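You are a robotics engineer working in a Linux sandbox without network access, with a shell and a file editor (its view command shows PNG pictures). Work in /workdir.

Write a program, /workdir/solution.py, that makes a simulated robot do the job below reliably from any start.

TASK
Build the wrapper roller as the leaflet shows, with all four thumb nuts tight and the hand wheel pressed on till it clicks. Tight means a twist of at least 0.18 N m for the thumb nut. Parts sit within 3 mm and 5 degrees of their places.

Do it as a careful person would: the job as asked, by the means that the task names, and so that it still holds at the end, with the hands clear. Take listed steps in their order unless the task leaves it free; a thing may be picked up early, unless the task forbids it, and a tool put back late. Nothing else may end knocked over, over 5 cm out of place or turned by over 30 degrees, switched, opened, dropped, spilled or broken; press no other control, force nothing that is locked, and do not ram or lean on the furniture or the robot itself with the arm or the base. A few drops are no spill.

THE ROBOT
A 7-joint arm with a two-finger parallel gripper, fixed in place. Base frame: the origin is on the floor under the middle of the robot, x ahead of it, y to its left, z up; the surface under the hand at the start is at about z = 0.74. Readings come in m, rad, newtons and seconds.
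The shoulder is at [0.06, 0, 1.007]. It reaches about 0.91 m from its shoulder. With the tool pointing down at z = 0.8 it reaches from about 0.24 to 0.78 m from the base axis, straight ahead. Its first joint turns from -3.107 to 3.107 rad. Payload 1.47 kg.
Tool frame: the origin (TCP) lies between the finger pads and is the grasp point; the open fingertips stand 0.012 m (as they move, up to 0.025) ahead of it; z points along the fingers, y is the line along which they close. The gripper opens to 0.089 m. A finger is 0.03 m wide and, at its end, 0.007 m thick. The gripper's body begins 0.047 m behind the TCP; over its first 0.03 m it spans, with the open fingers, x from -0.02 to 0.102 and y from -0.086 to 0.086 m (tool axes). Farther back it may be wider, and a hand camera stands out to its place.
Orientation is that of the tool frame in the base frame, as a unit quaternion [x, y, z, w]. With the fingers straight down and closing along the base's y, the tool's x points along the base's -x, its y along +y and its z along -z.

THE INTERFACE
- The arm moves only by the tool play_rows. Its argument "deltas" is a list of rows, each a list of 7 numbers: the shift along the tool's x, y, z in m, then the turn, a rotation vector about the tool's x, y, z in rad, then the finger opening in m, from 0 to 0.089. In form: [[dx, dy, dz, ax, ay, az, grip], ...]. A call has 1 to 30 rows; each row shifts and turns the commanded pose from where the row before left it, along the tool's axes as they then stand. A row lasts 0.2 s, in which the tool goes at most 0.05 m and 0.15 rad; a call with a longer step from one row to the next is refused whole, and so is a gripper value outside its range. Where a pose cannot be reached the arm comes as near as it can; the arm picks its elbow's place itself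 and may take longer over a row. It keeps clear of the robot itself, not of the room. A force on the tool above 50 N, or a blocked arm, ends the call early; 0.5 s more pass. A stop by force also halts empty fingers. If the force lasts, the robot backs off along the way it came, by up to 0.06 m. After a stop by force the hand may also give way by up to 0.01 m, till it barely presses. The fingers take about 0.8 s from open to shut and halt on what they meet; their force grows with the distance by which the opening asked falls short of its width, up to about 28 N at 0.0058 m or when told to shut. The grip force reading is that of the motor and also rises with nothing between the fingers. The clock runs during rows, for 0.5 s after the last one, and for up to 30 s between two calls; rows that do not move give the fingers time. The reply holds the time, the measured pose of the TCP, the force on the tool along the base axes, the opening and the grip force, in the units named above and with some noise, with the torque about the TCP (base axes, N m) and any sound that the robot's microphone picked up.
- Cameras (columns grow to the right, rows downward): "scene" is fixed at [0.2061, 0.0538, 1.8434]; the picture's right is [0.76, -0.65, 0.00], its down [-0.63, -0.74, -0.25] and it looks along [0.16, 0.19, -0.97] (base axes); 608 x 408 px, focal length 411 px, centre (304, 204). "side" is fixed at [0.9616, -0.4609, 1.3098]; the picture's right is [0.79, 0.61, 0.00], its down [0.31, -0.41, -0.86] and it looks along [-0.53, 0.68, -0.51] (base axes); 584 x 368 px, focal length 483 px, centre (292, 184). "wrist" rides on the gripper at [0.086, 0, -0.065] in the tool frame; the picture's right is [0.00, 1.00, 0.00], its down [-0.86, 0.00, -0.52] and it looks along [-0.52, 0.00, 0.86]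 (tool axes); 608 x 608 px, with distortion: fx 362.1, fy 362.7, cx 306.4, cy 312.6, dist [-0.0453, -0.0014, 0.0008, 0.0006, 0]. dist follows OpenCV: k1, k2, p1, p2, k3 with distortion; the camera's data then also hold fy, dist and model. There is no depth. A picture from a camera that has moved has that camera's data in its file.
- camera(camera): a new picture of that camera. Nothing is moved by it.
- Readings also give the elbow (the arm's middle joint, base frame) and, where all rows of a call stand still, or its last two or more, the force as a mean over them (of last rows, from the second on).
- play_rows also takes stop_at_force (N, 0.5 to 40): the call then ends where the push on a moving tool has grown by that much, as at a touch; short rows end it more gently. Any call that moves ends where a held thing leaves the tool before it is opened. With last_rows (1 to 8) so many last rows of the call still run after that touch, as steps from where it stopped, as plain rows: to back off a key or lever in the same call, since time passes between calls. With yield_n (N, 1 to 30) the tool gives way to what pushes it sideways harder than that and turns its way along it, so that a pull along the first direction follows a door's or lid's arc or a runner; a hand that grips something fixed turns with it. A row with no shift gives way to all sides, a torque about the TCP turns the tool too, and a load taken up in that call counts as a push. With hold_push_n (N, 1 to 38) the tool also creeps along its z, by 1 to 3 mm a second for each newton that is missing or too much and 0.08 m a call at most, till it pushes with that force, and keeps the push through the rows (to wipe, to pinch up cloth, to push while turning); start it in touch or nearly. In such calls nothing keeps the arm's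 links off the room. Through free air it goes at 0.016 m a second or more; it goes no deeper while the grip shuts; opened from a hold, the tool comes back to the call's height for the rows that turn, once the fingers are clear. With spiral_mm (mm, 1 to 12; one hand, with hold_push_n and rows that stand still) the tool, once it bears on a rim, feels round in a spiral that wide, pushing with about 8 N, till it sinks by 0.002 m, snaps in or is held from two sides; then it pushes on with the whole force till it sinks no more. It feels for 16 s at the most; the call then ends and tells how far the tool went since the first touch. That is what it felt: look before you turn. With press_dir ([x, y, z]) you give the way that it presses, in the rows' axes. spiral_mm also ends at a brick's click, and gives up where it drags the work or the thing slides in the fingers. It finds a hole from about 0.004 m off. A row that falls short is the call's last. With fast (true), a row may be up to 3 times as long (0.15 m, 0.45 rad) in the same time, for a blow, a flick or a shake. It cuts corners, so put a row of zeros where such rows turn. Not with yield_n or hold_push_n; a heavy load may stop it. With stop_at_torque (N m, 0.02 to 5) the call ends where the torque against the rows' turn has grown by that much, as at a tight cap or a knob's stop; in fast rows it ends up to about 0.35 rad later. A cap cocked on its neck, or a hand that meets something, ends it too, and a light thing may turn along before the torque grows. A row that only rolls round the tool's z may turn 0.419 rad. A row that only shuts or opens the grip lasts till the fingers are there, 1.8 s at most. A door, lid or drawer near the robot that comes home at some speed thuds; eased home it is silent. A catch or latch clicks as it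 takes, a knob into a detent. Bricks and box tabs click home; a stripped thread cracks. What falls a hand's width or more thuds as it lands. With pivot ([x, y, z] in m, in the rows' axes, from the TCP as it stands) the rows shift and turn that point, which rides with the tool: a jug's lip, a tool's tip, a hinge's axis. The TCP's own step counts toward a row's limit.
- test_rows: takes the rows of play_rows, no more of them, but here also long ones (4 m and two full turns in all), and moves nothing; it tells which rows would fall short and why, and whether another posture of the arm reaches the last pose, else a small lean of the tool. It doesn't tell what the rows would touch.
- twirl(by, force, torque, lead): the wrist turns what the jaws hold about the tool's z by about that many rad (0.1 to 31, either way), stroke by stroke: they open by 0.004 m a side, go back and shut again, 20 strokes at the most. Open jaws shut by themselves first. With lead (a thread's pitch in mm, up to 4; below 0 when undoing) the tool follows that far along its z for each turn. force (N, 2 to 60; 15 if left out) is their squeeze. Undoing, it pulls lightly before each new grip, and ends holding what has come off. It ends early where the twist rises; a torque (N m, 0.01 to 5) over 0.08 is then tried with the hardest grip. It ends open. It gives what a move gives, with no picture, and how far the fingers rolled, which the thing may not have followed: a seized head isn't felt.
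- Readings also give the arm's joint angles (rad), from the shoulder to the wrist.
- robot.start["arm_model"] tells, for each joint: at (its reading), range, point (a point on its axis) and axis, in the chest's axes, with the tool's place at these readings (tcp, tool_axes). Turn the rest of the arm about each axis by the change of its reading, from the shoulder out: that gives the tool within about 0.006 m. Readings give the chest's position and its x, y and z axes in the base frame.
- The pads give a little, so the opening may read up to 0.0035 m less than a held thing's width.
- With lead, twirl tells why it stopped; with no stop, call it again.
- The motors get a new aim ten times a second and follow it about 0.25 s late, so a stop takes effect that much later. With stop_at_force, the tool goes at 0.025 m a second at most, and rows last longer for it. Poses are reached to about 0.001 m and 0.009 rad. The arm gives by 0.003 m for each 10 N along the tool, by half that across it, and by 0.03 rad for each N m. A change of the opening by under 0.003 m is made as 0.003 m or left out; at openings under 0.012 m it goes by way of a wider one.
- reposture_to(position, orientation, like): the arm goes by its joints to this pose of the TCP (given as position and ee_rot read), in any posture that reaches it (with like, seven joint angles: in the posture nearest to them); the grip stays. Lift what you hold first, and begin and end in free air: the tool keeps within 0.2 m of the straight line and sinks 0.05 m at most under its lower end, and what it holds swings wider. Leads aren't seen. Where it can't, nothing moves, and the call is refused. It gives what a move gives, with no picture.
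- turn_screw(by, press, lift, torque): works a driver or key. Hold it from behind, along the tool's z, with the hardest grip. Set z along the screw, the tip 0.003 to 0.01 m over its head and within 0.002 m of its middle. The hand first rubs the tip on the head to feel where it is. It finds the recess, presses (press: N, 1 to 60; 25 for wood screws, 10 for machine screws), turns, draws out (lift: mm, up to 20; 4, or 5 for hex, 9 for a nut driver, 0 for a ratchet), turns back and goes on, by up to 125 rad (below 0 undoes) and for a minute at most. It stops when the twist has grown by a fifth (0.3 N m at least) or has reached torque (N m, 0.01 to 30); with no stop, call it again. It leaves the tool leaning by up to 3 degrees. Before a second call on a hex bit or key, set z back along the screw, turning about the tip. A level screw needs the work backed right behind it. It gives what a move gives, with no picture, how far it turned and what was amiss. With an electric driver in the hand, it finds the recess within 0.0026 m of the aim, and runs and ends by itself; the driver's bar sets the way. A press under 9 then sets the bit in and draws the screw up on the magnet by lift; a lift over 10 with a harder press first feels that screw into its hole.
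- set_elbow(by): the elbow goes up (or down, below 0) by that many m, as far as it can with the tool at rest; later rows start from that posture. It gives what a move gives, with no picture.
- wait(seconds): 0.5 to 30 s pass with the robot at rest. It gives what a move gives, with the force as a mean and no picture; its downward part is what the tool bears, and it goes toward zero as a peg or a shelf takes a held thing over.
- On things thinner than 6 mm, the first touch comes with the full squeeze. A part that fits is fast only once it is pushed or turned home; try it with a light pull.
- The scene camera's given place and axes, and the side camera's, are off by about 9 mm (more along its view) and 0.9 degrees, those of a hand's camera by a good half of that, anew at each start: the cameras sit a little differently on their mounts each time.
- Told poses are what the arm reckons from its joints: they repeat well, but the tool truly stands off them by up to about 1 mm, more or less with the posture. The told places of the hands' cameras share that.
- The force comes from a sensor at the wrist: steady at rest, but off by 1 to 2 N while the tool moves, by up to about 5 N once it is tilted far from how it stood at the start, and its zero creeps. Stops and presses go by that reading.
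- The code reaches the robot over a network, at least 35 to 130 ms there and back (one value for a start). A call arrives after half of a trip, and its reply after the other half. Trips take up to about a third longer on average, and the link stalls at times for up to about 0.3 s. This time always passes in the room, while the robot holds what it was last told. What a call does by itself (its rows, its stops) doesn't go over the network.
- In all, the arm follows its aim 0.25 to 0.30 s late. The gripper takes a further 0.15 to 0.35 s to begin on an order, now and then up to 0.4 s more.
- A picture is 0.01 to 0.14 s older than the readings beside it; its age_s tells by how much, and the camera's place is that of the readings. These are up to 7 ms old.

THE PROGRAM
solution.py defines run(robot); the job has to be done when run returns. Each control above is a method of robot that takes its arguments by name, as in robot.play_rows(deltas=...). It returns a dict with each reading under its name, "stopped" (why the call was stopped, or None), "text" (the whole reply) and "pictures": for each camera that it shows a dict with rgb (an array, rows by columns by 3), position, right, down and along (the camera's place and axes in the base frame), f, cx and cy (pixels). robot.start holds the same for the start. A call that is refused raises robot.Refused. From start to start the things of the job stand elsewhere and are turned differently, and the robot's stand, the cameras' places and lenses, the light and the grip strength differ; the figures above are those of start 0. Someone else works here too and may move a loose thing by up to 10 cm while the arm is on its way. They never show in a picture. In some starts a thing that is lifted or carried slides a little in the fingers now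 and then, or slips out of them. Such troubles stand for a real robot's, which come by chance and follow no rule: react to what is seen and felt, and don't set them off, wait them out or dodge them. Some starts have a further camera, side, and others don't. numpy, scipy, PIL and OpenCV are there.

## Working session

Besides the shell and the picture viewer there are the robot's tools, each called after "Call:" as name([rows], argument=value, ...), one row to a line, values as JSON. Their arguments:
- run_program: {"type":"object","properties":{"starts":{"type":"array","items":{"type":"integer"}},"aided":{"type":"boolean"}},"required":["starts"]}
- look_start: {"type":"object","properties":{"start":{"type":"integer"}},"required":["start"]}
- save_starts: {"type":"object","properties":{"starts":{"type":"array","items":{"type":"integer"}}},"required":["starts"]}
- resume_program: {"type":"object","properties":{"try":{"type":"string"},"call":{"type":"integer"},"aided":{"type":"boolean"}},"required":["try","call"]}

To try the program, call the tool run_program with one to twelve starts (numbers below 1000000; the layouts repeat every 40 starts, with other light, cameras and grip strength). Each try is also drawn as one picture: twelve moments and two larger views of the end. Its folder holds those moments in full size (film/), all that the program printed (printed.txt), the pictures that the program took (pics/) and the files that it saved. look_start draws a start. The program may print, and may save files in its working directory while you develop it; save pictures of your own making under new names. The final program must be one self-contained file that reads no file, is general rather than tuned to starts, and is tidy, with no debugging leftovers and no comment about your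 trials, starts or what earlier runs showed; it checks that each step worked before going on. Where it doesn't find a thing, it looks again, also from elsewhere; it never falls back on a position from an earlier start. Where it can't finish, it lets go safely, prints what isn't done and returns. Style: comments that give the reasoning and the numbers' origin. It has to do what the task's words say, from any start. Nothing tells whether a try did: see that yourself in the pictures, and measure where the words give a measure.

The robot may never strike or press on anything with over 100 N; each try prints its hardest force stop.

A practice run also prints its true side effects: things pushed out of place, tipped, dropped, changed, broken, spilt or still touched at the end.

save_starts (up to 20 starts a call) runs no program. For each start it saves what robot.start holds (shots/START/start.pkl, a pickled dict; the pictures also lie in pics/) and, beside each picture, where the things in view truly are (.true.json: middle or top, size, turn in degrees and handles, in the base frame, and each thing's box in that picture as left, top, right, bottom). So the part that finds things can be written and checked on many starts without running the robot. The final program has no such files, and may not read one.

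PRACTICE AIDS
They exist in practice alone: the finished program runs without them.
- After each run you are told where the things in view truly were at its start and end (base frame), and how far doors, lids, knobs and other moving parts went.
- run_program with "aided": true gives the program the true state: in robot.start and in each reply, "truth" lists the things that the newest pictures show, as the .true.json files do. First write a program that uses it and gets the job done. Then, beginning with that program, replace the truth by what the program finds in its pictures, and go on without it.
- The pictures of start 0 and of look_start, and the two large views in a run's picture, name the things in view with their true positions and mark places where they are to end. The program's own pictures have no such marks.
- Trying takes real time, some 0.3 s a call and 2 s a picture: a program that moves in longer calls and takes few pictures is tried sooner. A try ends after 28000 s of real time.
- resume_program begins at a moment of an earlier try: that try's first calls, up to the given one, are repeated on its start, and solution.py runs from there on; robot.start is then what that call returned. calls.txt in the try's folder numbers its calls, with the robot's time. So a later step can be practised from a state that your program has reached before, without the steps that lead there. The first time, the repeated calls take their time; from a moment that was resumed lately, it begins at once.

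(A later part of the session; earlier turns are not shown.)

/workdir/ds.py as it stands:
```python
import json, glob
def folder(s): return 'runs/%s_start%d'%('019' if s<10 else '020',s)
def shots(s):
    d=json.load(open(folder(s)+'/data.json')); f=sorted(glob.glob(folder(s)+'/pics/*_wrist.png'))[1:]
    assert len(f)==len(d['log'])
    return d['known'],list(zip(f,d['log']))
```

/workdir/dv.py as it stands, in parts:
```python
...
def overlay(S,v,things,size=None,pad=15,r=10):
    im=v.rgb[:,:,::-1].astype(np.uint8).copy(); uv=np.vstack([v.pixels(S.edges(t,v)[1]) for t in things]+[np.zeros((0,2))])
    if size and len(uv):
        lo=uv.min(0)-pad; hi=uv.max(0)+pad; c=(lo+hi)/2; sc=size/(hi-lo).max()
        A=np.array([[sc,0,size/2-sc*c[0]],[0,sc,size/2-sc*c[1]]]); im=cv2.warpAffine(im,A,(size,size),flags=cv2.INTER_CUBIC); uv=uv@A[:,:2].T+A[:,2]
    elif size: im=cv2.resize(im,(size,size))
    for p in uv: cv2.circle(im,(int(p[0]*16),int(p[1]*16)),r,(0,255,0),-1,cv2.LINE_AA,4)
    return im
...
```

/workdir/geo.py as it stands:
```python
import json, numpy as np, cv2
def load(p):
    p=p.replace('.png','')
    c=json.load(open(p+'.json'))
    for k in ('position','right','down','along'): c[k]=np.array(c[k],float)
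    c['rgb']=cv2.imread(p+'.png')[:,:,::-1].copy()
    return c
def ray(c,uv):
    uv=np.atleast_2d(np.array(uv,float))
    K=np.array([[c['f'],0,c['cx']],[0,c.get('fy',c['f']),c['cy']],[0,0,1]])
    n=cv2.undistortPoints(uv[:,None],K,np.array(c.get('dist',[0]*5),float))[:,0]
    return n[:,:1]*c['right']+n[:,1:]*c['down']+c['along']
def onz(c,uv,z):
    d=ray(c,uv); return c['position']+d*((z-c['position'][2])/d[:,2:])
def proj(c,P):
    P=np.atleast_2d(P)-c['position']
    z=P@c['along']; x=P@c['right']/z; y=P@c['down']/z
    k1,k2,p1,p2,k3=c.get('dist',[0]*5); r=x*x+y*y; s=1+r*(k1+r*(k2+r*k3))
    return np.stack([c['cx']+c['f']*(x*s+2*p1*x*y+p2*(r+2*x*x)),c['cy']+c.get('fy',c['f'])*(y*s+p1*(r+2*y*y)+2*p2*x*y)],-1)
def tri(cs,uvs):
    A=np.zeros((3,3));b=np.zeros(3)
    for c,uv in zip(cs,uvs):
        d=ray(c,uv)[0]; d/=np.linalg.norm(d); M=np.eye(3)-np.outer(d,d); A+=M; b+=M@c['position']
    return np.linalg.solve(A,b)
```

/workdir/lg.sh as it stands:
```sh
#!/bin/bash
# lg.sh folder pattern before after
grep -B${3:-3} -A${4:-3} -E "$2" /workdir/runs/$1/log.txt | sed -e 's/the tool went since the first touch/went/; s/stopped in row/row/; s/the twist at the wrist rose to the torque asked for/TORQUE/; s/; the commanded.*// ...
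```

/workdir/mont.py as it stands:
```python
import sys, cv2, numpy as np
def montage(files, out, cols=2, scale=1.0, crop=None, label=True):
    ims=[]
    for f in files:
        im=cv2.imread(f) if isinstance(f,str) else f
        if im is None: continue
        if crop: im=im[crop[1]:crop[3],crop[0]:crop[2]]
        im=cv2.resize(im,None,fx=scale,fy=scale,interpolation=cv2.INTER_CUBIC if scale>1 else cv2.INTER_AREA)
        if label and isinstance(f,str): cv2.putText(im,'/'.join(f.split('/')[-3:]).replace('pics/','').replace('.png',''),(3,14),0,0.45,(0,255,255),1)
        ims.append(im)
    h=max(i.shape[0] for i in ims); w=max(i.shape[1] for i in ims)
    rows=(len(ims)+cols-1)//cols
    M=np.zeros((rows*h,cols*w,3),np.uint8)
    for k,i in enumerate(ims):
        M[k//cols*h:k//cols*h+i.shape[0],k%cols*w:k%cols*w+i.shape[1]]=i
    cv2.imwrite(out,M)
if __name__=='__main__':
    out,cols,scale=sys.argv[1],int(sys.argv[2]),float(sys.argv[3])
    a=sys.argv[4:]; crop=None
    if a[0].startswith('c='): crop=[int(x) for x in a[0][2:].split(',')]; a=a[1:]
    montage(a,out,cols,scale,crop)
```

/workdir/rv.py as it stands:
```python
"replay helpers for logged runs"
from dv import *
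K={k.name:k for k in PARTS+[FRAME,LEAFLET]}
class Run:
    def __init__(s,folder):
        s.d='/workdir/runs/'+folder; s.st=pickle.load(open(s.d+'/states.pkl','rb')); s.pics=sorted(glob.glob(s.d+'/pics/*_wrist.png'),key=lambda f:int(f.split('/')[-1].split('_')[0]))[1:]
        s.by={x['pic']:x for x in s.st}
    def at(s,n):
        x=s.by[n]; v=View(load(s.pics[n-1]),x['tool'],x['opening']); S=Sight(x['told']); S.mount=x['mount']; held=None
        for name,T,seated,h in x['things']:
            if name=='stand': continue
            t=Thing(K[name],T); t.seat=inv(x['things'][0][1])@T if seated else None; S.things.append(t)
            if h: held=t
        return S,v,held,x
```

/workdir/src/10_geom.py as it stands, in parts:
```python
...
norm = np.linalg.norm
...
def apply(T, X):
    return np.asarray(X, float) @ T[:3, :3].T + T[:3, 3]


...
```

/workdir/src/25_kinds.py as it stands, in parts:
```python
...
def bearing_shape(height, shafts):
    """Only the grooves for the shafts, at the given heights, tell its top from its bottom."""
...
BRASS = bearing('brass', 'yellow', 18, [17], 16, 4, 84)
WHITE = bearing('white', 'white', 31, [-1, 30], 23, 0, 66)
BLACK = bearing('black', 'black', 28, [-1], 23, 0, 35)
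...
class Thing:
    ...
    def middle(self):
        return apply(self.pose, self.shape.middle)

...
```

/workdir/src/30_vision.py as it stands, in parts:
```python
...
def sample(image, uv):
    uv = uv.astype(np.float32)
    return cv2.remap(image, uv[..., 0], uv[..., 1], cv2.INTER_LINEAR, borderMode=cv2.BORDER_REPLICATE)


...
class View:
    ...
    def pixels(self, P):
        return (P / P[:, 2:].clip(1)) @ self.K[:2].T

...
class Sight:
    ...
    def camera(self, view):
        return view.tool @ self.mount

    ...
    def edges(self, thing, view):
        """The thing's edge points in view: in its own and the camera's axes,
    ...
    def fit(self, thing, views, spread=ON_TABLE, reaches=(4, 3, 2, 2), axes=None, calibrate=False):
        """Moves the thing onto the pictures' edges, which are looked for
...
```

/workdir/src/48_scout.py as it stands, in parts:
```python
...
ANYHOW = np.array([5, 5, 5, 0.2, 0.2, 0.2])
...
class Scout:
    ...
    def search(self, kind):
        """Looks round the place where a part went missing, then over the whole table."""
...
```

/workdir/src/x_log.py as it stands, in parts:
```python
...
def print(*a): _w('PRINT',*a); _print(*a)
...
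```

View /workdir/runs/026_start7/film.png

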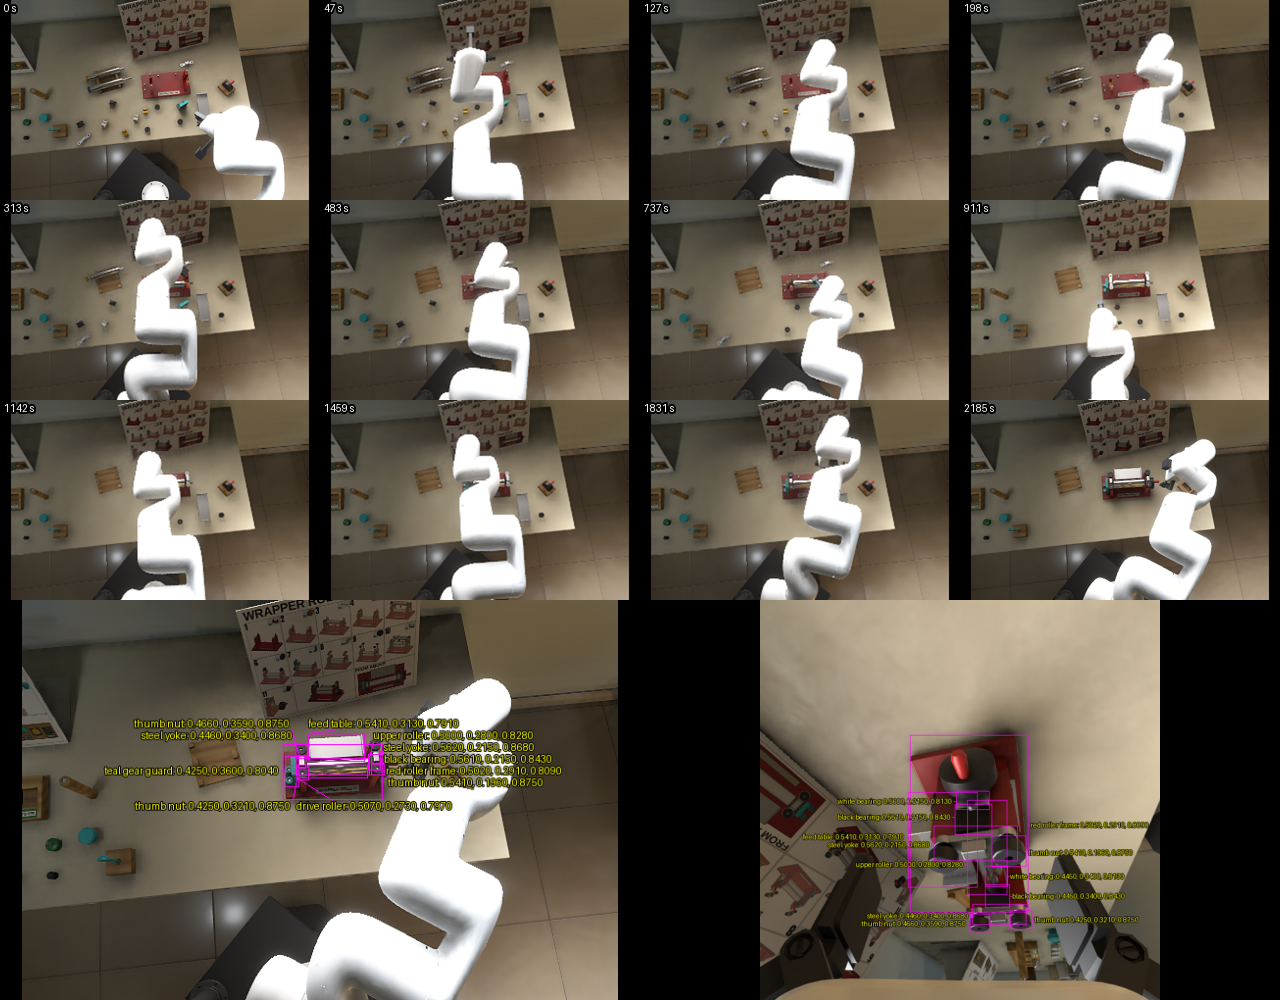

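```bash
cd /workdir; cp solution.py v/solution_026.py; W=170 ./lg.sh 026_start7 "frame was not" 12 32; echo; grep -E "frame p[0-9]+ \[" runs/026_start*/log.txt | awk '{x=$0; sub(/.*\[/,"",x); split(x,a," "); if (a[1]^2+a[2]^2>9 || (a[7]+0)^2>1) print}' | cut -c10-110
```

```text
t 191 c116     shut [-234.0 -220.4 35.3] F[0.3 -0.1 0.2] T[-0.02 0.05 0.01] o20.8 q7 -0.1 
t 198 c121     frame p22 [-2.1 -1.0 -0.0 | -0.0 -0.0 1.1] 0.79
t 198 c121     load  p22 [-0.1 0.2 -0.2 | -0.0 -0.5 0.1] 0.60 0.63 o20.8 
t 203 c124     frame p23 [0.1 0.1 -0.1 | -0.0 0.0 0.1] 0.77
t 203 c124     load  p23 [-0.1 0.2 -0.2 | -0.0 -0.4 0.1] 0.53 0.57 o20.8 
t 213 c134     stop [85.0 -4.0 75.2] F[0.5 -0.9 2.3] T[-0.01 0.09 -0.01] o20.8 q7 -0.4 row 18: TOUCH
t 218 c134     short 0.4
t 228 c141     frame p24 [-0.0 -0.5 -0.5 | 0.0 0.0 0.1] 0.73
t 228 c141 INSPECT p24 brass n1 off 0.5 0.55 0.14 
t 228 c141 TAKE drive(329 515 761 up 0.00 0.00 1.00) final hold w30 c0.0 lean 4
t 248 c153     aim   p25 0.72 
t 251 c155     shut [-296.2 43.0 37.1] F[0.6 -0.6 0.0] T[0.03 0.08 0.02] o29.5 q7 1.7 
t 277 c174 PRINT Setback: the frame was not at its place
t 284 c178     frame p30 [-0.0 -0.2 -0.1 | -0.0 -0.0 -0.0] 0.74
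t 284 c178     load  p30 [0.2 0.4 -0.1 | -0.0 -0.0 0.2] 0.62 0.65 o29.5 
t 289 c181     frame p31 [0.1 0.3 0.2 | 0.0 -0.0 -0.0] 0.76
t 289 c181     load  p31 [0.1 0.4 0.0 | -0.0 0.0 0.2] 0.72 0.75 o29.5 
t 299 c191     stop [0.3 0.2 75.7] F[0.3 -0.6 -2.1] T[-0.02 0.08 -0.02] o29.5 q7 1.4 row 15: TOUCH
t 303 c191     short 3.0
t 314 c198     frame p32 [-0.4 0.1 -0.3 | -0.0 0.0 -0.0] 0.70
t 314 c198 INSPECT p32 drive n1 off 1.2 0.77 0.75 
t 314 c198 TAKE white(161 401 756 up -0.00 0.00 1.00) final hold w21 c0.0 lean 0
t 334 c213     aim   p33 0.69 
t 338 c215     shut [-323.0 -165.5 41.9] F[0.7 -0.1 -0.1] T[0.02 0.12 0.01] o20.8 q7 1.1 
t 345 c221     frame p34 [0.4 -0.3 -0.1 | 0.0 0.0 0.0] 0.80
t 345 c221     load  p34 [-0.7 0.3 -0.7 | -0.0 0.5 0.1] 0.73 0.73 o20.8 
t 350 c224     frame p35 [0.2 -0.1 -0.2 | -0.0 -0.0 0.0] 0.78
t 350 c224     load  p35 [-0.7 0.3 -0.7 | -0.0 0.4 0.1] 0.74 0.75 o20.8 
t 361 c234     stop [-85.1 0.3 100.0] F[0.6 -0.4 0.6] T[0.02 0.08 0.01] o20.8 q7 -0.0 row 14: TOUCH
t 364 c234     short 0.7
t 374 c241     frame p36 [-0.3 0.1 0.5 | 0.0 -0.0 -0.1] 0.75
t 374 c241 INSPECT p36 white n1 off 0.8 0.59 0.60 
t 374 c241 TAKE white(280 301 756 up 0.00 0.00 1.00) final hold w21 c0.0 lean 0
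t 392 c255     aim   p37 0.64 
t 395 c257     shut [-169.0 -148.7 42.3] F[0.8 -0.3 -0.1] T[0.04 0.11 -0.0] o21.1 q7 0.5 
t 402 c262     frame p38 [-0.1 -0.2 -0.3 | 0.0 -0.0 0.1] 0.79
t 402 c262     load  p38 [1.0 0.3 0.8 | -0.0 0.0 0.1] 0.67 0.73 o20.8 
t 407 c265     frame p39 [0.1 0.2 -0.0 | -0.0 0.0 0.0] 0.80
t 407 c265     load  p39 [1.0 0.3 0.9 | -0.0 -0.2 0.1] 0.68 0.74 o20.8 
t 413 c270     stop [84.8 -1.0 103.1] F[0.9 -0.7 0.6] T[0.03 0.11 0.01] o20.8 q7 -0.4 row 14: TOUCH
t 417 c270     short 2.2
t 429 c278     frame p40 [-0.8 0.1 0.1 | 0.0 0.0 -0.2] 0.70
t 429 c278 INSPECT p40 white n1 off 0.3 0.62 0.29 
t 429 c278 TAKE upper(354 570 761 up -0.00 -0.00 1.00) final hold w30 c0.0 lean 4
t 429 c279     stop [88.2 -7.3 147.2] F[0.3 0.2 -0.3] T[-0.02 0.03 -0.02] o39.1 q7 0.7 row 1: the held thing left the tool

start2/log.txt:t 225 c143     frame p23 [1.0 -2.4 -0.2 | -0.0 0.0 1.6] 0.74
start3/log.txt:t 221 c133     frame p22 [-2.4 0.1 -0.2 | -0.0 0.0 -1.4] 0.80
start3/log.txt:t 398 c244     frame p34 [-0.9 1.6 0.1 | 0.0 -0.0 -1.2] 0.59
start7/log.txt:t 198 c121     frame p22 [-2.1 -1.0 -0.0 | -0.0 -0.0 1.1] 0.79
start8/log.txt:t 314 c185     frame p29 [-2.7 -2.1 -0.2 | 0.0 0.0 1.8] 0.73
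```

```bash
cd /workdir; W=150 ./lg.sh 026_start7 "move was stopped" 7 3 | grep -v "frame p"; echo; W=190 ./lg.sh 026_start2 "slipped" 3 9| grep -v "frame p"; echo;  W=190 ./lg.sh 026_start1 "slipped" 1 30 | grep -E "TAKE|EXAM|STOCK|short|stop"; python3 st.py is 026
```

```text
t 550 c362 INSPECT p48 black n1 off 0.3 0.69 0.70 
t 550 c362 TAKE black(84 491 754 up 0.00 -0.00 1.00) final hold w21 c0.0 lean 0
t 569 c376     aim   p49 0.66 
t 572 c378     shut [-442.3 -159.9 41.3] F[0.1 -0.6 0.0] T[0.1 0.02 0.01] o20.8 q7 1.9 
t 582 c385     load  p50 [0.1 0.0 0.1 | -0.0 0.0 0.0] 0.43 0.52 o20.8 
t 582 c386     stop [85.1 -0.1 168.9] F[0.3 0.0 0.5] T[0.08 0.02 -0.0] o20.8 q7 -0.3 row 3: TOUCH
t 586 c386 PRINT Setback: a move was stopped: row 3: the force on the tool changed by as much as was asked
t 591 c391     load  p51 [0.0 0.0 -0.0 | -0.0 0.0 0.0] 0.41 0.50 o20.8 
t 591 c392     stop [84.6 0.2 168.9] F[0.4 -0.3 0.2] T[0.11 0.03 -0.0] o20.8 q7 -0.4 row 3: TOUCH
t 595 c392 PRINT Setback: a move was stopped: row 3: the force on the tool changed by as much as was asked
t 597 c393 SET_DOWN
t 601 c397     load  p52 [-0.1 0.4 11.1 | -0.0 -15.1 0.1] 0.29 0.69 o20.8 
t 604 c399     stop [200.7 45.9 53.0] F[0.2 -1.0 0.5] T[0.11 0.05 0.03] o20.8 q7 -0.0 row 4: TOUCH

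t 520 c326     shut [-468.4 33.4 33.5] F[-1.2 0.3 2.0] T[0.1 -0.2 0.08] o20.8 q7 0.7 
t 521 c327 SET_DOWN
t 521 c328     stop [-461.4 13.8 63.6] F[-1.4 -0.1 2.2] T[0.18 -0.24 0.07] o0.0 q7 0.3 row 5: the held thing left the tool
t 523 c328 PRINT Setback: a part slipped out of the fingers
t 523 c328 LOSE white(198 524 786 up 0.25 0.04 -0.97) p43 0.72 
t 551 c349 STOCK p47 gone [] unsure ['white(198 536 756 up -0.00 -0.00 1.00)']
t 598 c373 EXAMINE p52 white(198 536 756 up -0.00 -0.00 -1.00) 0.70 0.70 0.70 
t 598 c373 TAKE white(198 536 756 up -0.00 -0.00 -1.00) RELAY hold w21 c4.7 lean 38
t 644 c392     aim   p53 0.79 
t 648 c394     shut [-471.1 22.3 31.2] F[-1.4 -0.2 2.5] T[0.23 -0.25 0.1] o20.8 q7 -2.4 
t 649 c395 SET_DOWN
t 654 c399     load  p54 [0.2 -0.0 0.0 | 0.0 -0.4 -0.0] 0.68 0.68 o20.8 
t 658 c401     stop [-439.2 -108.1 31.9] F[1.1 -1.2 0.0] T[0.17 0.11 0.14] o20.8 q7 -0.7 row 4: TOUCH
--
t 811 c487     aim   p67 0.78 
t 814 c489     shut [-428.3 -98.1 41.9] F[0.0 0.3 1.3] T[-0.04 -0.0 -0.02] o20.8 q7 -0.0 
t 815 c491     stop [-176.7 26.1 210.9] F[-0.1 0.2 0.9] T[-0.01 -0.02 -0.01] o0.0 q7 -0.4 row 14: the held thing left the tool
t 818 c491 PRINT Setback: a part slipped out of the fingers
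t 818 c491 LOSE white(435 354 924 up 0.01 0.01 1.00) p67 0.78 
t 842 c510 STOCK p71 gone [] unsure ['white(387 384 756 up -0.00 0.00 1.00)']
t 887 c533 EXAMINE p76 white(388 383 755 up 0.00 -0.00 1.00) 0.74 0.74 0.74 
t 887 c533 TAKE white(388 383 755 up 0.00 -0.00 1.00) final hold w21 c0.0 lean 0
t 922 c548     aim   p77 0.77 
t 925 c550     shut [-231.1 18.2 42.4] F[0.4 0.3 1.2] T[-0.05 0.04 -0.0] o20.8 q7 -0.2 
t 932 c555     load  p78 [-0.3 0.0 -0.1 | -0.0 0.1 0.0] 0.77 0.78 o20.8 

t 288 c180     stop [87.6 -162.4 180.7] F[0.4 0.0 0.4] T[-0.0 0.04 -0.0] o0.0 q7 1.4 row 4: the held thing left the tool
t 315 c199 STOCK p32 gone [] unsure ['brass(414 -312 749 up 0.00 0.00 1.00)']
t 360 c222 EXAMINE p37 brass(415 -311 749 up 0.00 -0.00 1.00) 0.69 0.70 0.69 
t 360 c222 TAKE brass(415 -311 749 up 0.00 -0.00 1.00) RELAY hold w32 c6.3 lean 36
t 412 c245     stop [95.6 -173.9 30.8] F[0.7 0.1 0.8] T[-0.08 0.02 0.06] o32.0 q7 -2.4 row 4: TOUCH
t 413 c245     short -0.2
t 444 c268 EXAMINE p44 brass(339 -344 749 up 0.00 -0.00 1.00) 0.70 0.70 0.70 
t 444 c268 TAKE brass(339 -344 749 up 0.00 -0.00 1.00) final hold w21 c0.0 lean 0
t 501 c304     stop [84.6 -2.7 75.0] F[1.0 1.3 0.5] T[-0.75 0.29 0.16] o20.8 q7 -0.7 row 18: TOUCH
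t 506 c304     short 0.3
t 516 c311 TAKE drive(553 53 761 up 0.00 -0.00 1.00) final hold w30 c0.0 lean 4
t 564 c345     short 1.2
i black 0.3/.71/.68 0.5/.75/.33 0.8/.67/.66 0.2/.76/.30 0.4/.71/.69 0.4/.69/.63 0.7/.68/.61 0.3/.68/.36 0.6/.73/.64 0.4/.78/.70 0.4/.72/.57 1.0/.74/.57 0.3/.69/.70 0.4/.65/.20 0.3/.73/.55 0.4/.77/.38
i brass 0.2/.62/.17 0.6/.64/.65 0.2/.54/.19 0.6/.67/.22 0.2/.61/.57 1.3/.61/.59 0.1/.53/.14 0.3/.61/.20 1.4/.60/.61 0.6/.62/.59 0.3/.63/.67 0.6/.65/.66 0.5/.52/.12 0.5/.55/.14 1.1/.67/.66 0.1/.66/.23
i drive 0.3/.78/.78 0.6/.74/.73 0.7/.74/.73 0.7/.79/.79 0.3/.78/.78 0.5/.84/.84 1.2/.77/.75 0.7/.78/.80
i feed 0.6/.74/.59 0.5/.74/.59 0.7/.72/.40 1.4/.76/.70 0.4/.74/.61 0.6/.80/.81 0.7/.68/.54 0.6/.66/.43
i gear 0.4/.90/.89 0.3/.90/.64 0.2/.86/.84 1.2/.88/.79 0.8/.87/.85 0.4/.84/.83 1.7/.84/.60 0.4/.85/.60
i hand 1.6/.72/.71 1.4/.73/.73 0.4/.66/.34 0.8/.68/.62 0.6/.67/.62 0.9/.67/.66 0.4/.58/.27 1.0/.71/.71
i thumb 0.6/.72/.72 0.4/.69/.69 0.9/.61/.20 1.2/.64/.21 0.2/.68/.67 0.2/.66/.31 0.3/.67/.66 1.0/.73/.74 0.4/.67/.67 0.6/.74/.72 0.5/.72/.71 0.4/.63/.63 0.5/.73/.72 0.2/.70/.68 0.2/.72/.72 1.0/.63/.64 0.4/.77/.77 1.1/.69/.70n2 1.7/.62/.20 1.4/.63/.21 0.4/.77/.77 0.8/.68/.69 0.5/.72/.72 0.7/.75/.75 0.4/.59/.63 1.0/.62/.60 0.4/.66/.66 0.6/.68/.68 0.3/.69/.68 0.2/.69/.69 0.9/.64/.65 0.2/.58/.58 0.4/.70/.61 0.2/.74/.74 0.3/.71/.71 0.6/.67/.63n2 0.3/.74/.73 0.3/.69/.69 0.3/.71/.70 0.3/.70/.71 0.5/.69/.69 0.2/.78/.77 1.1/.77/.77 0.1/.78/.78 0.6/.77/.76 0.1/.71/.67 1.2/.68/.67 1.1/.65/.61 0.5/.59/.59 0.3/.74/.74 0.3/.70/.69 0.9/.62/.63 0.0/.62/.54 0.5/.63/.61 1.2/.53/.25 1.3/.63/.22 0.1/.59/.25 0.3/.67/.33 0.9/.74/.73 0.2/.68/.66 0.5/.69/.69 0.2/.64/.63 0.4/.61/.61 0.1/.68/.65
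i upper 0.4/.75/.75 1.5/.66/.53 0.8/.67/.71n2 1.0/.64/.64 0.5/.73/.75 1.4/.66/.58 0.8/.69/.64 0.6/.72/.72
i white 1.5/.70/.69 0.6/.63/.37 0.6/.67/.68 0.4/.68/.37 0.2/.63/.62 0.4/.61/.33 1.2/.54/.54n2 0.4/.70/.37 1.3/.56/.56 0.3/.71/.41 0.4/.65/.65 0.5/.69/.47 0.8/.59/.60 0.3/.62/.29 0.5/.59/.59 0.3/.74/.43
i yoke 0.2/.68/.67 0.8/.67/.67 1.3/.68/.27 0.4/.72/.71 0.6/.77/.76 0.6/.74/.70 0.5/.71/.70 0.4/.67/.67 1.2/.70/.65 1.9/.67/.60 1.1/.71/.63 1.6/.72/.72 1.8/.69/.69 0.6/.64/.51 0.7/.64/.65 0.6/.66/.65
s black -1 28 0 0 0 1 0 29 -0 -0 0 23 0 0 1 1 -0 0
s brass 0 0 -0 0 1 0 0 1 1 0 0 -1 1 1 1 1 0 9 0 2
s drive 1 1 1 1 1 0 3 1
s feed 18 17 17 -1 16 -0 18 16 17
s gear 0 0 1 1 -0 1 1 0
s hand -2 -1 -1 -2 -0 -2 0 0
s thumb -0 -0 -0 0 4 -0 1 0 0 0 5 4 0 0 1 -0 -0 -1 -0 -0 -0 1 5 0 -0 -0 4 -1 -0 -0 -1 1
s upper 1 1 1 1 1 1 1 1
s white -0 0 0 0 0 0 1 58 1 0 1 0 57 0 1 2 -0 0
s yoke -0 -0 -0 2 2 17 0 0 -1 -0 1 0 -0 -0 -0 -0
```

```bash
cd /workdir; W=150 ./lg.sh 026_start7 "SET_DOWN" 0 40 | grep -E "TAKE|EXAM|STOCK|short|stop|load|INSP" | head -18; echo; grep -E "TAKE white|EXAM|LOSE|STOCK|load" runs/026_start2/log.txt | sed -n 8,32p | cut -c1-130; export OMP_NUM_THREADS=1 OPENBLAS_NUM_THREADS=1; python3 - <<'EOF'
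from rv import *
ims=[]
r=Run('026_start7')
for n in (49,50,52):
    S,v,h,x=r.at(n); t=h or min(S.things[1:],key=lambda t:norm(t.middle()-v.tool[:3,3])); ims.append(overlay(S,v,[t],330,50))
r=Run('026_start2')
for n in (38,39,40,41,42,43):
    S,v,h,x=r.at(n); t=h or min([t for t in S.things if t.kind is WHITE],key=lambda t:norm(t.middle()-v.tool[:3,3])); ims.append(overlay(S,v,[t],330,25,6))
cv2.imwrite('v/a.png',np.vstack([np.hstack(ims[i:i+3]) for i in (0,3,6)]))
EOF
```

```text
t 601 c397     load  p52 [-0.1 0.4 11.1 | -0.0 -15.1 0.1] 0.29 0.69 o20.8 
t 604 c399     stop [200.7 45.9 53.0] F[0.2 -1.0 0.5] T[0.11 0.05 0.03] o20.8 q7 -0.0 row 4: TOUCH
t 605 c399     short 1.1
t 644 c427 EXAMINE p57 black(681 165 754 up -0.00 0.00 1.00) 0.75 0.75 0.75 
t 644 c427 TAKE black(681 165 754 up -0.00 0.00 1.00) final hold w21 c0.0 lean 0
t 687 c451     load  p59 [-0.1 0.3 -0.0 | -0.0 0.3 0.0] 0.67 0.71 o20.8 
t 692 c454     load  p60 [-0.1 0.3 -0.1 | -0.0 0.3 0.1] 0.64 0.68 o20.8 
t 703 c464     stop [85.2 -0.1 132.4] F[0.1 -0.5 0.4] T[0.04 -0.02 -0.0] o20.8 q7 -0.3 row 8: TOUCH
t 706 c464     short 1.4
t 716 c471 INSPECT p61 black n1 off 0.4 0.65 0.20 
t 716 c471 TAKE gear (471 168 790 up 0.00 0.00 1.00) final hold w46 c0.0 lean 0
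t 746 c492     load  p63 [-0.4 0.2 -0.5 | -0.1 0.1 0.0] 0.77 0.83 o46.0 
t 751 c495     load  p64 [-0.4 0.2 -0.4 | -0.1 -0.1 0.0] 0.80 0.83 o46.0 
t 762 c505     stop [-110.2 0.0 114.7] F[0.4 -0.8 0.3] T[0.03 0.02 0.01] o46.0 q7 -1.5 row 20: TOUCH
t 767 c505     short 0.9
t 775 c512 INSPECT p65 gear  n1 off 1.7 0.84 0.60 
t 775 c512 TAKE yoke(668 281 750 up -0.00 0.00 1.00) final hold w14 c0.0 lean 0
t 808 c534     load  p67 [-0.1 0.0 -0.1 | -0.0 -0.2 -0.0] 0.53 0.57 o13.9 

t 348 c225     load  p30 [-0.0 -0.0 0.0 | -0.0 0.1 0.1] 0.80 0.81 o20.8 
t 354 c228     load  p31 [-0.0 -0.0 0.0 | -0.0 0.1 0.0] 0.76 0.78 o20.8 
t 382 c247 TAKE white(167 500 755 up 0.00 -0.00 1.00) final hold w21 c0.0 lean 0
t 406 c264 LOSE white(167 499 756 up 0.00 0.00 1.00) p33 0.79 
t 435 c286 STOCK p37 gone [] unsure ['white(207 543 756 up -0.00 -0.00 1.00)']
t 480 c309 EXAMINE p42 white(207 543 756 up -0.00 -0.00 -1.00) 0.70 0.70 0.70 
t 480 c309 TAKE white(207 543 756 up -0.00 -0.00 -1.00) RELAY hold w21 c4.5 lean 30
t 523 c328 LOSE white(198 524 786 up 0.25 0.04 -0.97) p43 0.72 
t 551 c349 STOCK p47 gone [] unsure ['white(198 536 756 up -0.00 -0.00 1.00)']
t 598 c373 EXAMINE p52 white(198 536 756 up -0.00 -0.00 -1.00) 0.70 0.70 0.70 
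t 598 c373 TAKE white(198 536 756 up -0.00 -0.00 -1.00) RELAY hold w21 c4.7 lean 38
t 654 c399     load  p54 [0.2 -0.0 0.0 | 0.0 -0.4 -0.0] 0.68 0.68 o20.8 
t 691 c425 EXAMINE p59 white(156 418 756 up 0.00 1.00 -0.00) 0.38 0.69 0.69 
t 691 c425 TAKE white(156 418 756 up 0.00 1.00 -0.00) RELAY hold w21 c5.3 lean 45
t 742 c449     load  p61 [-0.1 -0.1 0.2 | -0.0 0.0 -0.0] 0.68 0.70 o20.8 
t 780 c475 EXAMINE p66 white(162 419 755 up 0.00 -0.00 1.00) 0.75 0.75 0.75 
t 780 c475 TAKE white(162 419 755 up 0.00 -0.00 1.00) final hold w21 c0.0 lean 0
t 818 c491 LOSE white(435 354 924 up 0.01 0.01 1.00) p67 0.78 
t 842 c510 STOCK p71 gone [] unsure ['white(387 384 756 up -0.00 0.00 1.00)']
t 887 c533 EXAMINE p76 white(388 383 755 up 0.00 -0.00 1.00) 0.74 0.74 0.74 
t 887 c533 TAKE white(388 383 755 up 0.00 -0.00 1.00) final hold w21 c0.0 lean 0
t 932 c555     load  p78 [-0.3 0.0 -0.1 | -0.0 0.1 0.0] 0.77 0.78 o20.8 
t 937 c558     load  p79 [-0.3 -0.0 -0.1 | -0.0 0.1 0.0] 0.76 0.77 o20.8 
t 998 c598     load  p82 [-0.1 0.0 -0.3 | -0.0 -0.2 0.0] 0.68 0.69 o29.5 
t1002 c601     load  p83 [-0.2 0.1 -0.2 | -0.0 -0.1 0.2] 0.70 0.71 o29.5 
```

View /workdir/v/a.png

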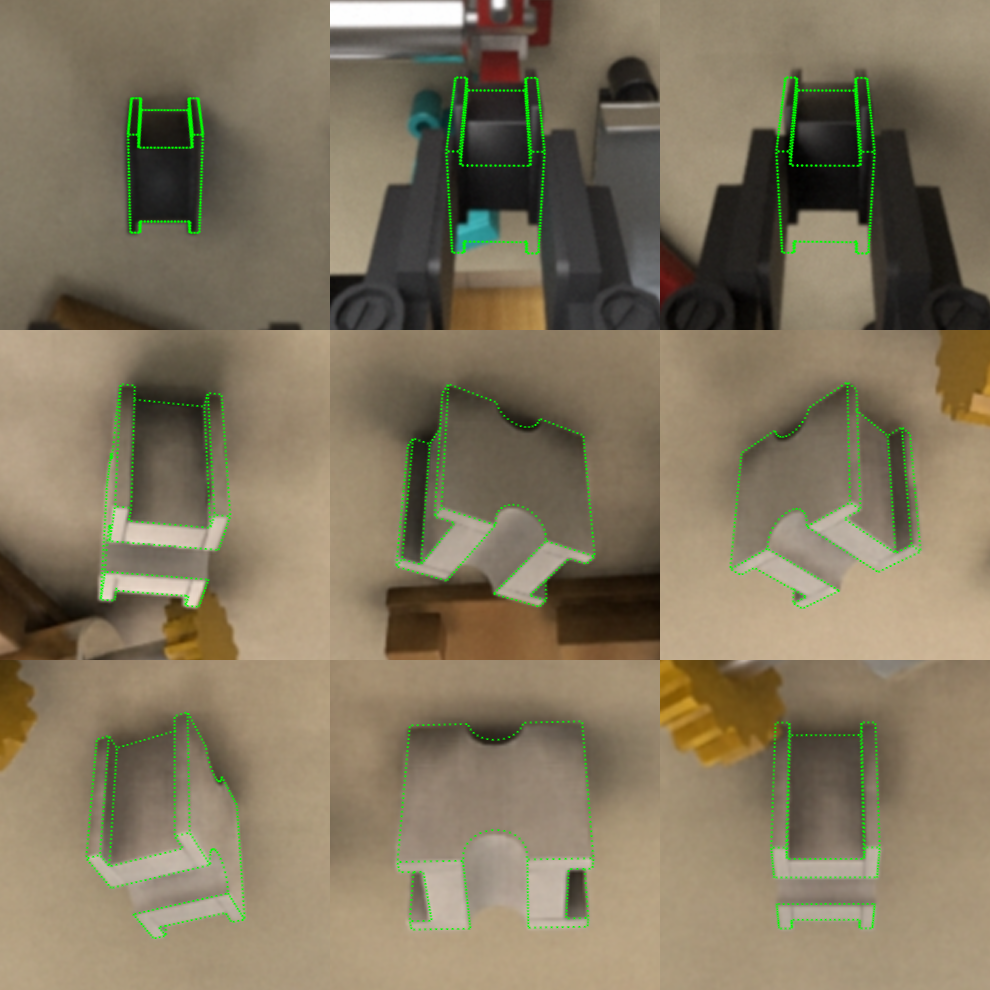

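```bash
cd /workdir; export OMP_NUM_THREADS=1 OPENBLAS_NUM_THREADS=1; cat > t.py <<'EOF'
from rv import *
import dv
def bshape(height,shafts,G):
    dv.GROOVE=G; return dv.bearing_shape(height,shafts)
def test(run,pics,kind,H,variants):
    r=Run(run); A=[r.at(n) for n in pics]; S=A[0][0]; V=[a[1] for a in A]
    c=np.mean([apply(S.camera(v),[0,0,155]) for v in V],0)
    t=min([t for t in S.things if t.kind is kind],key=lambda t:norm(t.middle()-c))
    S.fit(t,V,ANYHOW); base=t.pose; out=[]
    for sh,G in variants:
        t.shape=bshape(H,sh,G)
        # groove points only, each view aligned on its own
        tot=0;n=0
        for v in V:
            t.pose=base; S.fit(t,[v],np.array([1,1,1,.01,.01,.01]),(3,2,2))
            X,P,nor,w=S.edges(t,v); m=(abs(X[:,1])<6.5)&(abs(X[:,0])>10)&(X[:,2]>.3)&(X[:,2]<H-.3)&(abs(X[:,2]-sh[0])<8)
            if m.sum()>3:
                uv=v.pixels(P[m])[:,None]; a=norm(np.diff(sample(v.image,uv+nor[m][:,None]*[[-1],[1]]),axis=1)[:,0],axis=1); tot+=a.sum(); n+=len(a)
        out.append('%.1f'%(tot/max(n,1)))
    return ' '.join(out)
offs=[-2,-1.5,-1,-.5,0,.5,1,1.5,2]
print('groove centre, mm inside the face:',offs)
for run,pics in (('026_start2',range(38,43)),('026_start2',range(48,53)),('026_start2',range(62,67)),('026_start2',range(72,77)),('026_start2',range(55,60))):
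    print('white top',test(run,pics,WHITE,31,[([31-o,0],5.2) for o in offs]),'| bottom',test(run,pics,WHITE,31,[([o-1e-3 if o<=0 else o,31],5.2) for o in offs]))
for run,pics in (('026_start1',range(33,38)),('026_start1',range(40,45)),('023_start17',range(46,51))):
    print('brass top',test(run,pics,BRASS,18,[([18-o],5.2) for o in offs]))
print('black bottom',test('026_start7',range(53,58),BLACK,28,[([o],5.2) for o in offs]))
EOF
python3 t.py
```

```text
groove centre, mm inside the face: [-2, -1.5, -1, -0.5, 0, 0.5, 1, 1.5, 2]
white top 6.5 7.5 9.4 14.2 21.8 22.6 15.3 10.3 8.5 | bottom 16.1 16.6 20.6 39.5 52.7 52.6 36.1 22.7 16.1
white top 9.4 10.2 11.8 15.0 22.1 22.8 16.7 12.0 10.2 | bottom 18.3 17.8 23.3 43.2 53.0 51.4 34.3 21.9 16.2
white top 10.1 7.7 6.6 5.5 5.2 4.7 4.9 4.9 5.2 | bottom 35.3 31.1 24.1 19.6 15.0 12.0 9.7 7.6 6.7
white top 7.9 8.1 12.0 20.9 32.4 34.5 25.3 16.8 12.3 | bottom 16.1 19.3 27.7 47.0 53.2 50.0 34.8 23.5 16.6
white top 11.3 11.1 12.1 12.1 12.1 12.6 12.5 13.3 15.1 | bottom 8.6 8.1 7.7 6.9 6.7 6.2 6.2 5.9 6.0
brass top 26.9 29.5 34.1 39.5 43.9 43.8 39.0 33.3 27.8
brass top 22.7 28.1 38.5 46.6 53.7 52.9 45.9 34.5 27.0
brass top 23.1 23.0 29.0 36.1 43.7 45.1 39.7 31.8 25.4
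black bottom 17.9 18.2 23.6 29.1 30.6 29.2 24.0 18.7 14.1
```

```bash
cd /workdir; cat > ev.py <<'EOF'
import sys,re,glob
for a in sys.argv[1:]:
  for f in sorted(glob.glob('/workdir/runs/%s*/log.txt'%a),key=lambda f:int(re.search(r'start(\d+)',f).group(1))):
    k=None; n=0; out=[]; last=None; held=False
    for l in open(f):
        m=re.search(r'TAKE (\w+)',l)
        if m: k=m.group(1); n+=1; held=False; last=None
        if 'shut' in l: held=True
        if 'left the tool' in l and held and ' o0.' in l: out.append('DROP %s#%d row%s'%(k,n,re.search(r'row (\d+)',l).group(1)))
        m=re.search(r'load +p\d+ \[(\S+) (\S+) (\S+) \| \S+ (\S+) \S+\] (\S+) (\S+)',l)
        if m and (float(m.group(1))**2+float(m.group(3))**2>6 or abs(float(m.group(4)))>4) and last is None: last=1; out.append('slide %s#%d x%s z%s r%s (%s %s)'%(k,n,*m.group(1,3,4,5,6)))
        m=re.search(r'PRINT (.*)',l)
        if m and 'slipped' not in l and 'is built' not in l: out.append('%s#%d:'%(k,n)+m.group(1).replace('Setback: ','').replace('the ','')[:34])
        if 'PUSH_AGAIN' in l or 'Traceback' in l: out.append(l.split()[-1])
        m=re.search(r'^t *(\d+) .*END',l)
        if m: out.append('t'+m.group(1))
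    print(f.split('/')[-2][4:],'; '.join(out)[:420])
EOF
python3 ev.py 021 022 023 026 | grep -E "DROP|slide" | sed -E 's/; [a-z]+#[0-9]+:[^;]*//g'
```

```text
start0 white#5:fingers missed white bearing; DROP black#10 row9; t644
start1 DROP brass#1 row4; t730
start2 DROP yoke#10 row4; t1857
start3 DROP brass#1 row4; t435
start5 yoke#11:fingers missed yoke; slide yoke#14 x1.9 z-1.6 r1.5 (0.67 o14.0); slide thumb#17 x-1.7 z2.0 r2.6 (0.63 o26.1); t1377
start6 white#4:fingers missed white bearing; slide thumb#15 x-2.4 z1.1 r2.7 (0.48 o26.4); slide thumb#16 x-2.6 z1.0 r2.2 (0.68 o26.4); t1950
start0 DROP brass#2 row6; t2478
start1 DROP brass#3 row6; brass
start1 DROP brass#3 row4; t2353
start2 white#5:fingers missed white bearing; DROP white#6 row5; DROP white#9 row14; slide black#13 x0.2 z3.6 r-1.3 (0.37 0.77); slide feed#21 x-2.6 z0.8 r-1.4 (0.51 0.75); t2672
start3 black#7:fingers missed black bearing; slide feed#17 x0.4 z4.8 r0.5 (0.29 0.69); t2346
start7 drive#3:frame was not at its place; slide black#8 x-0.1 z11.1 r-15.1 (0.29 0.69); t2185
start57 slide white#6 x-0.7 z3.4 r0.3 (0.46 0.78); slide thumb#14 x-0.9 z-1.5 r4.2 (0.37 0.67); t2429
```

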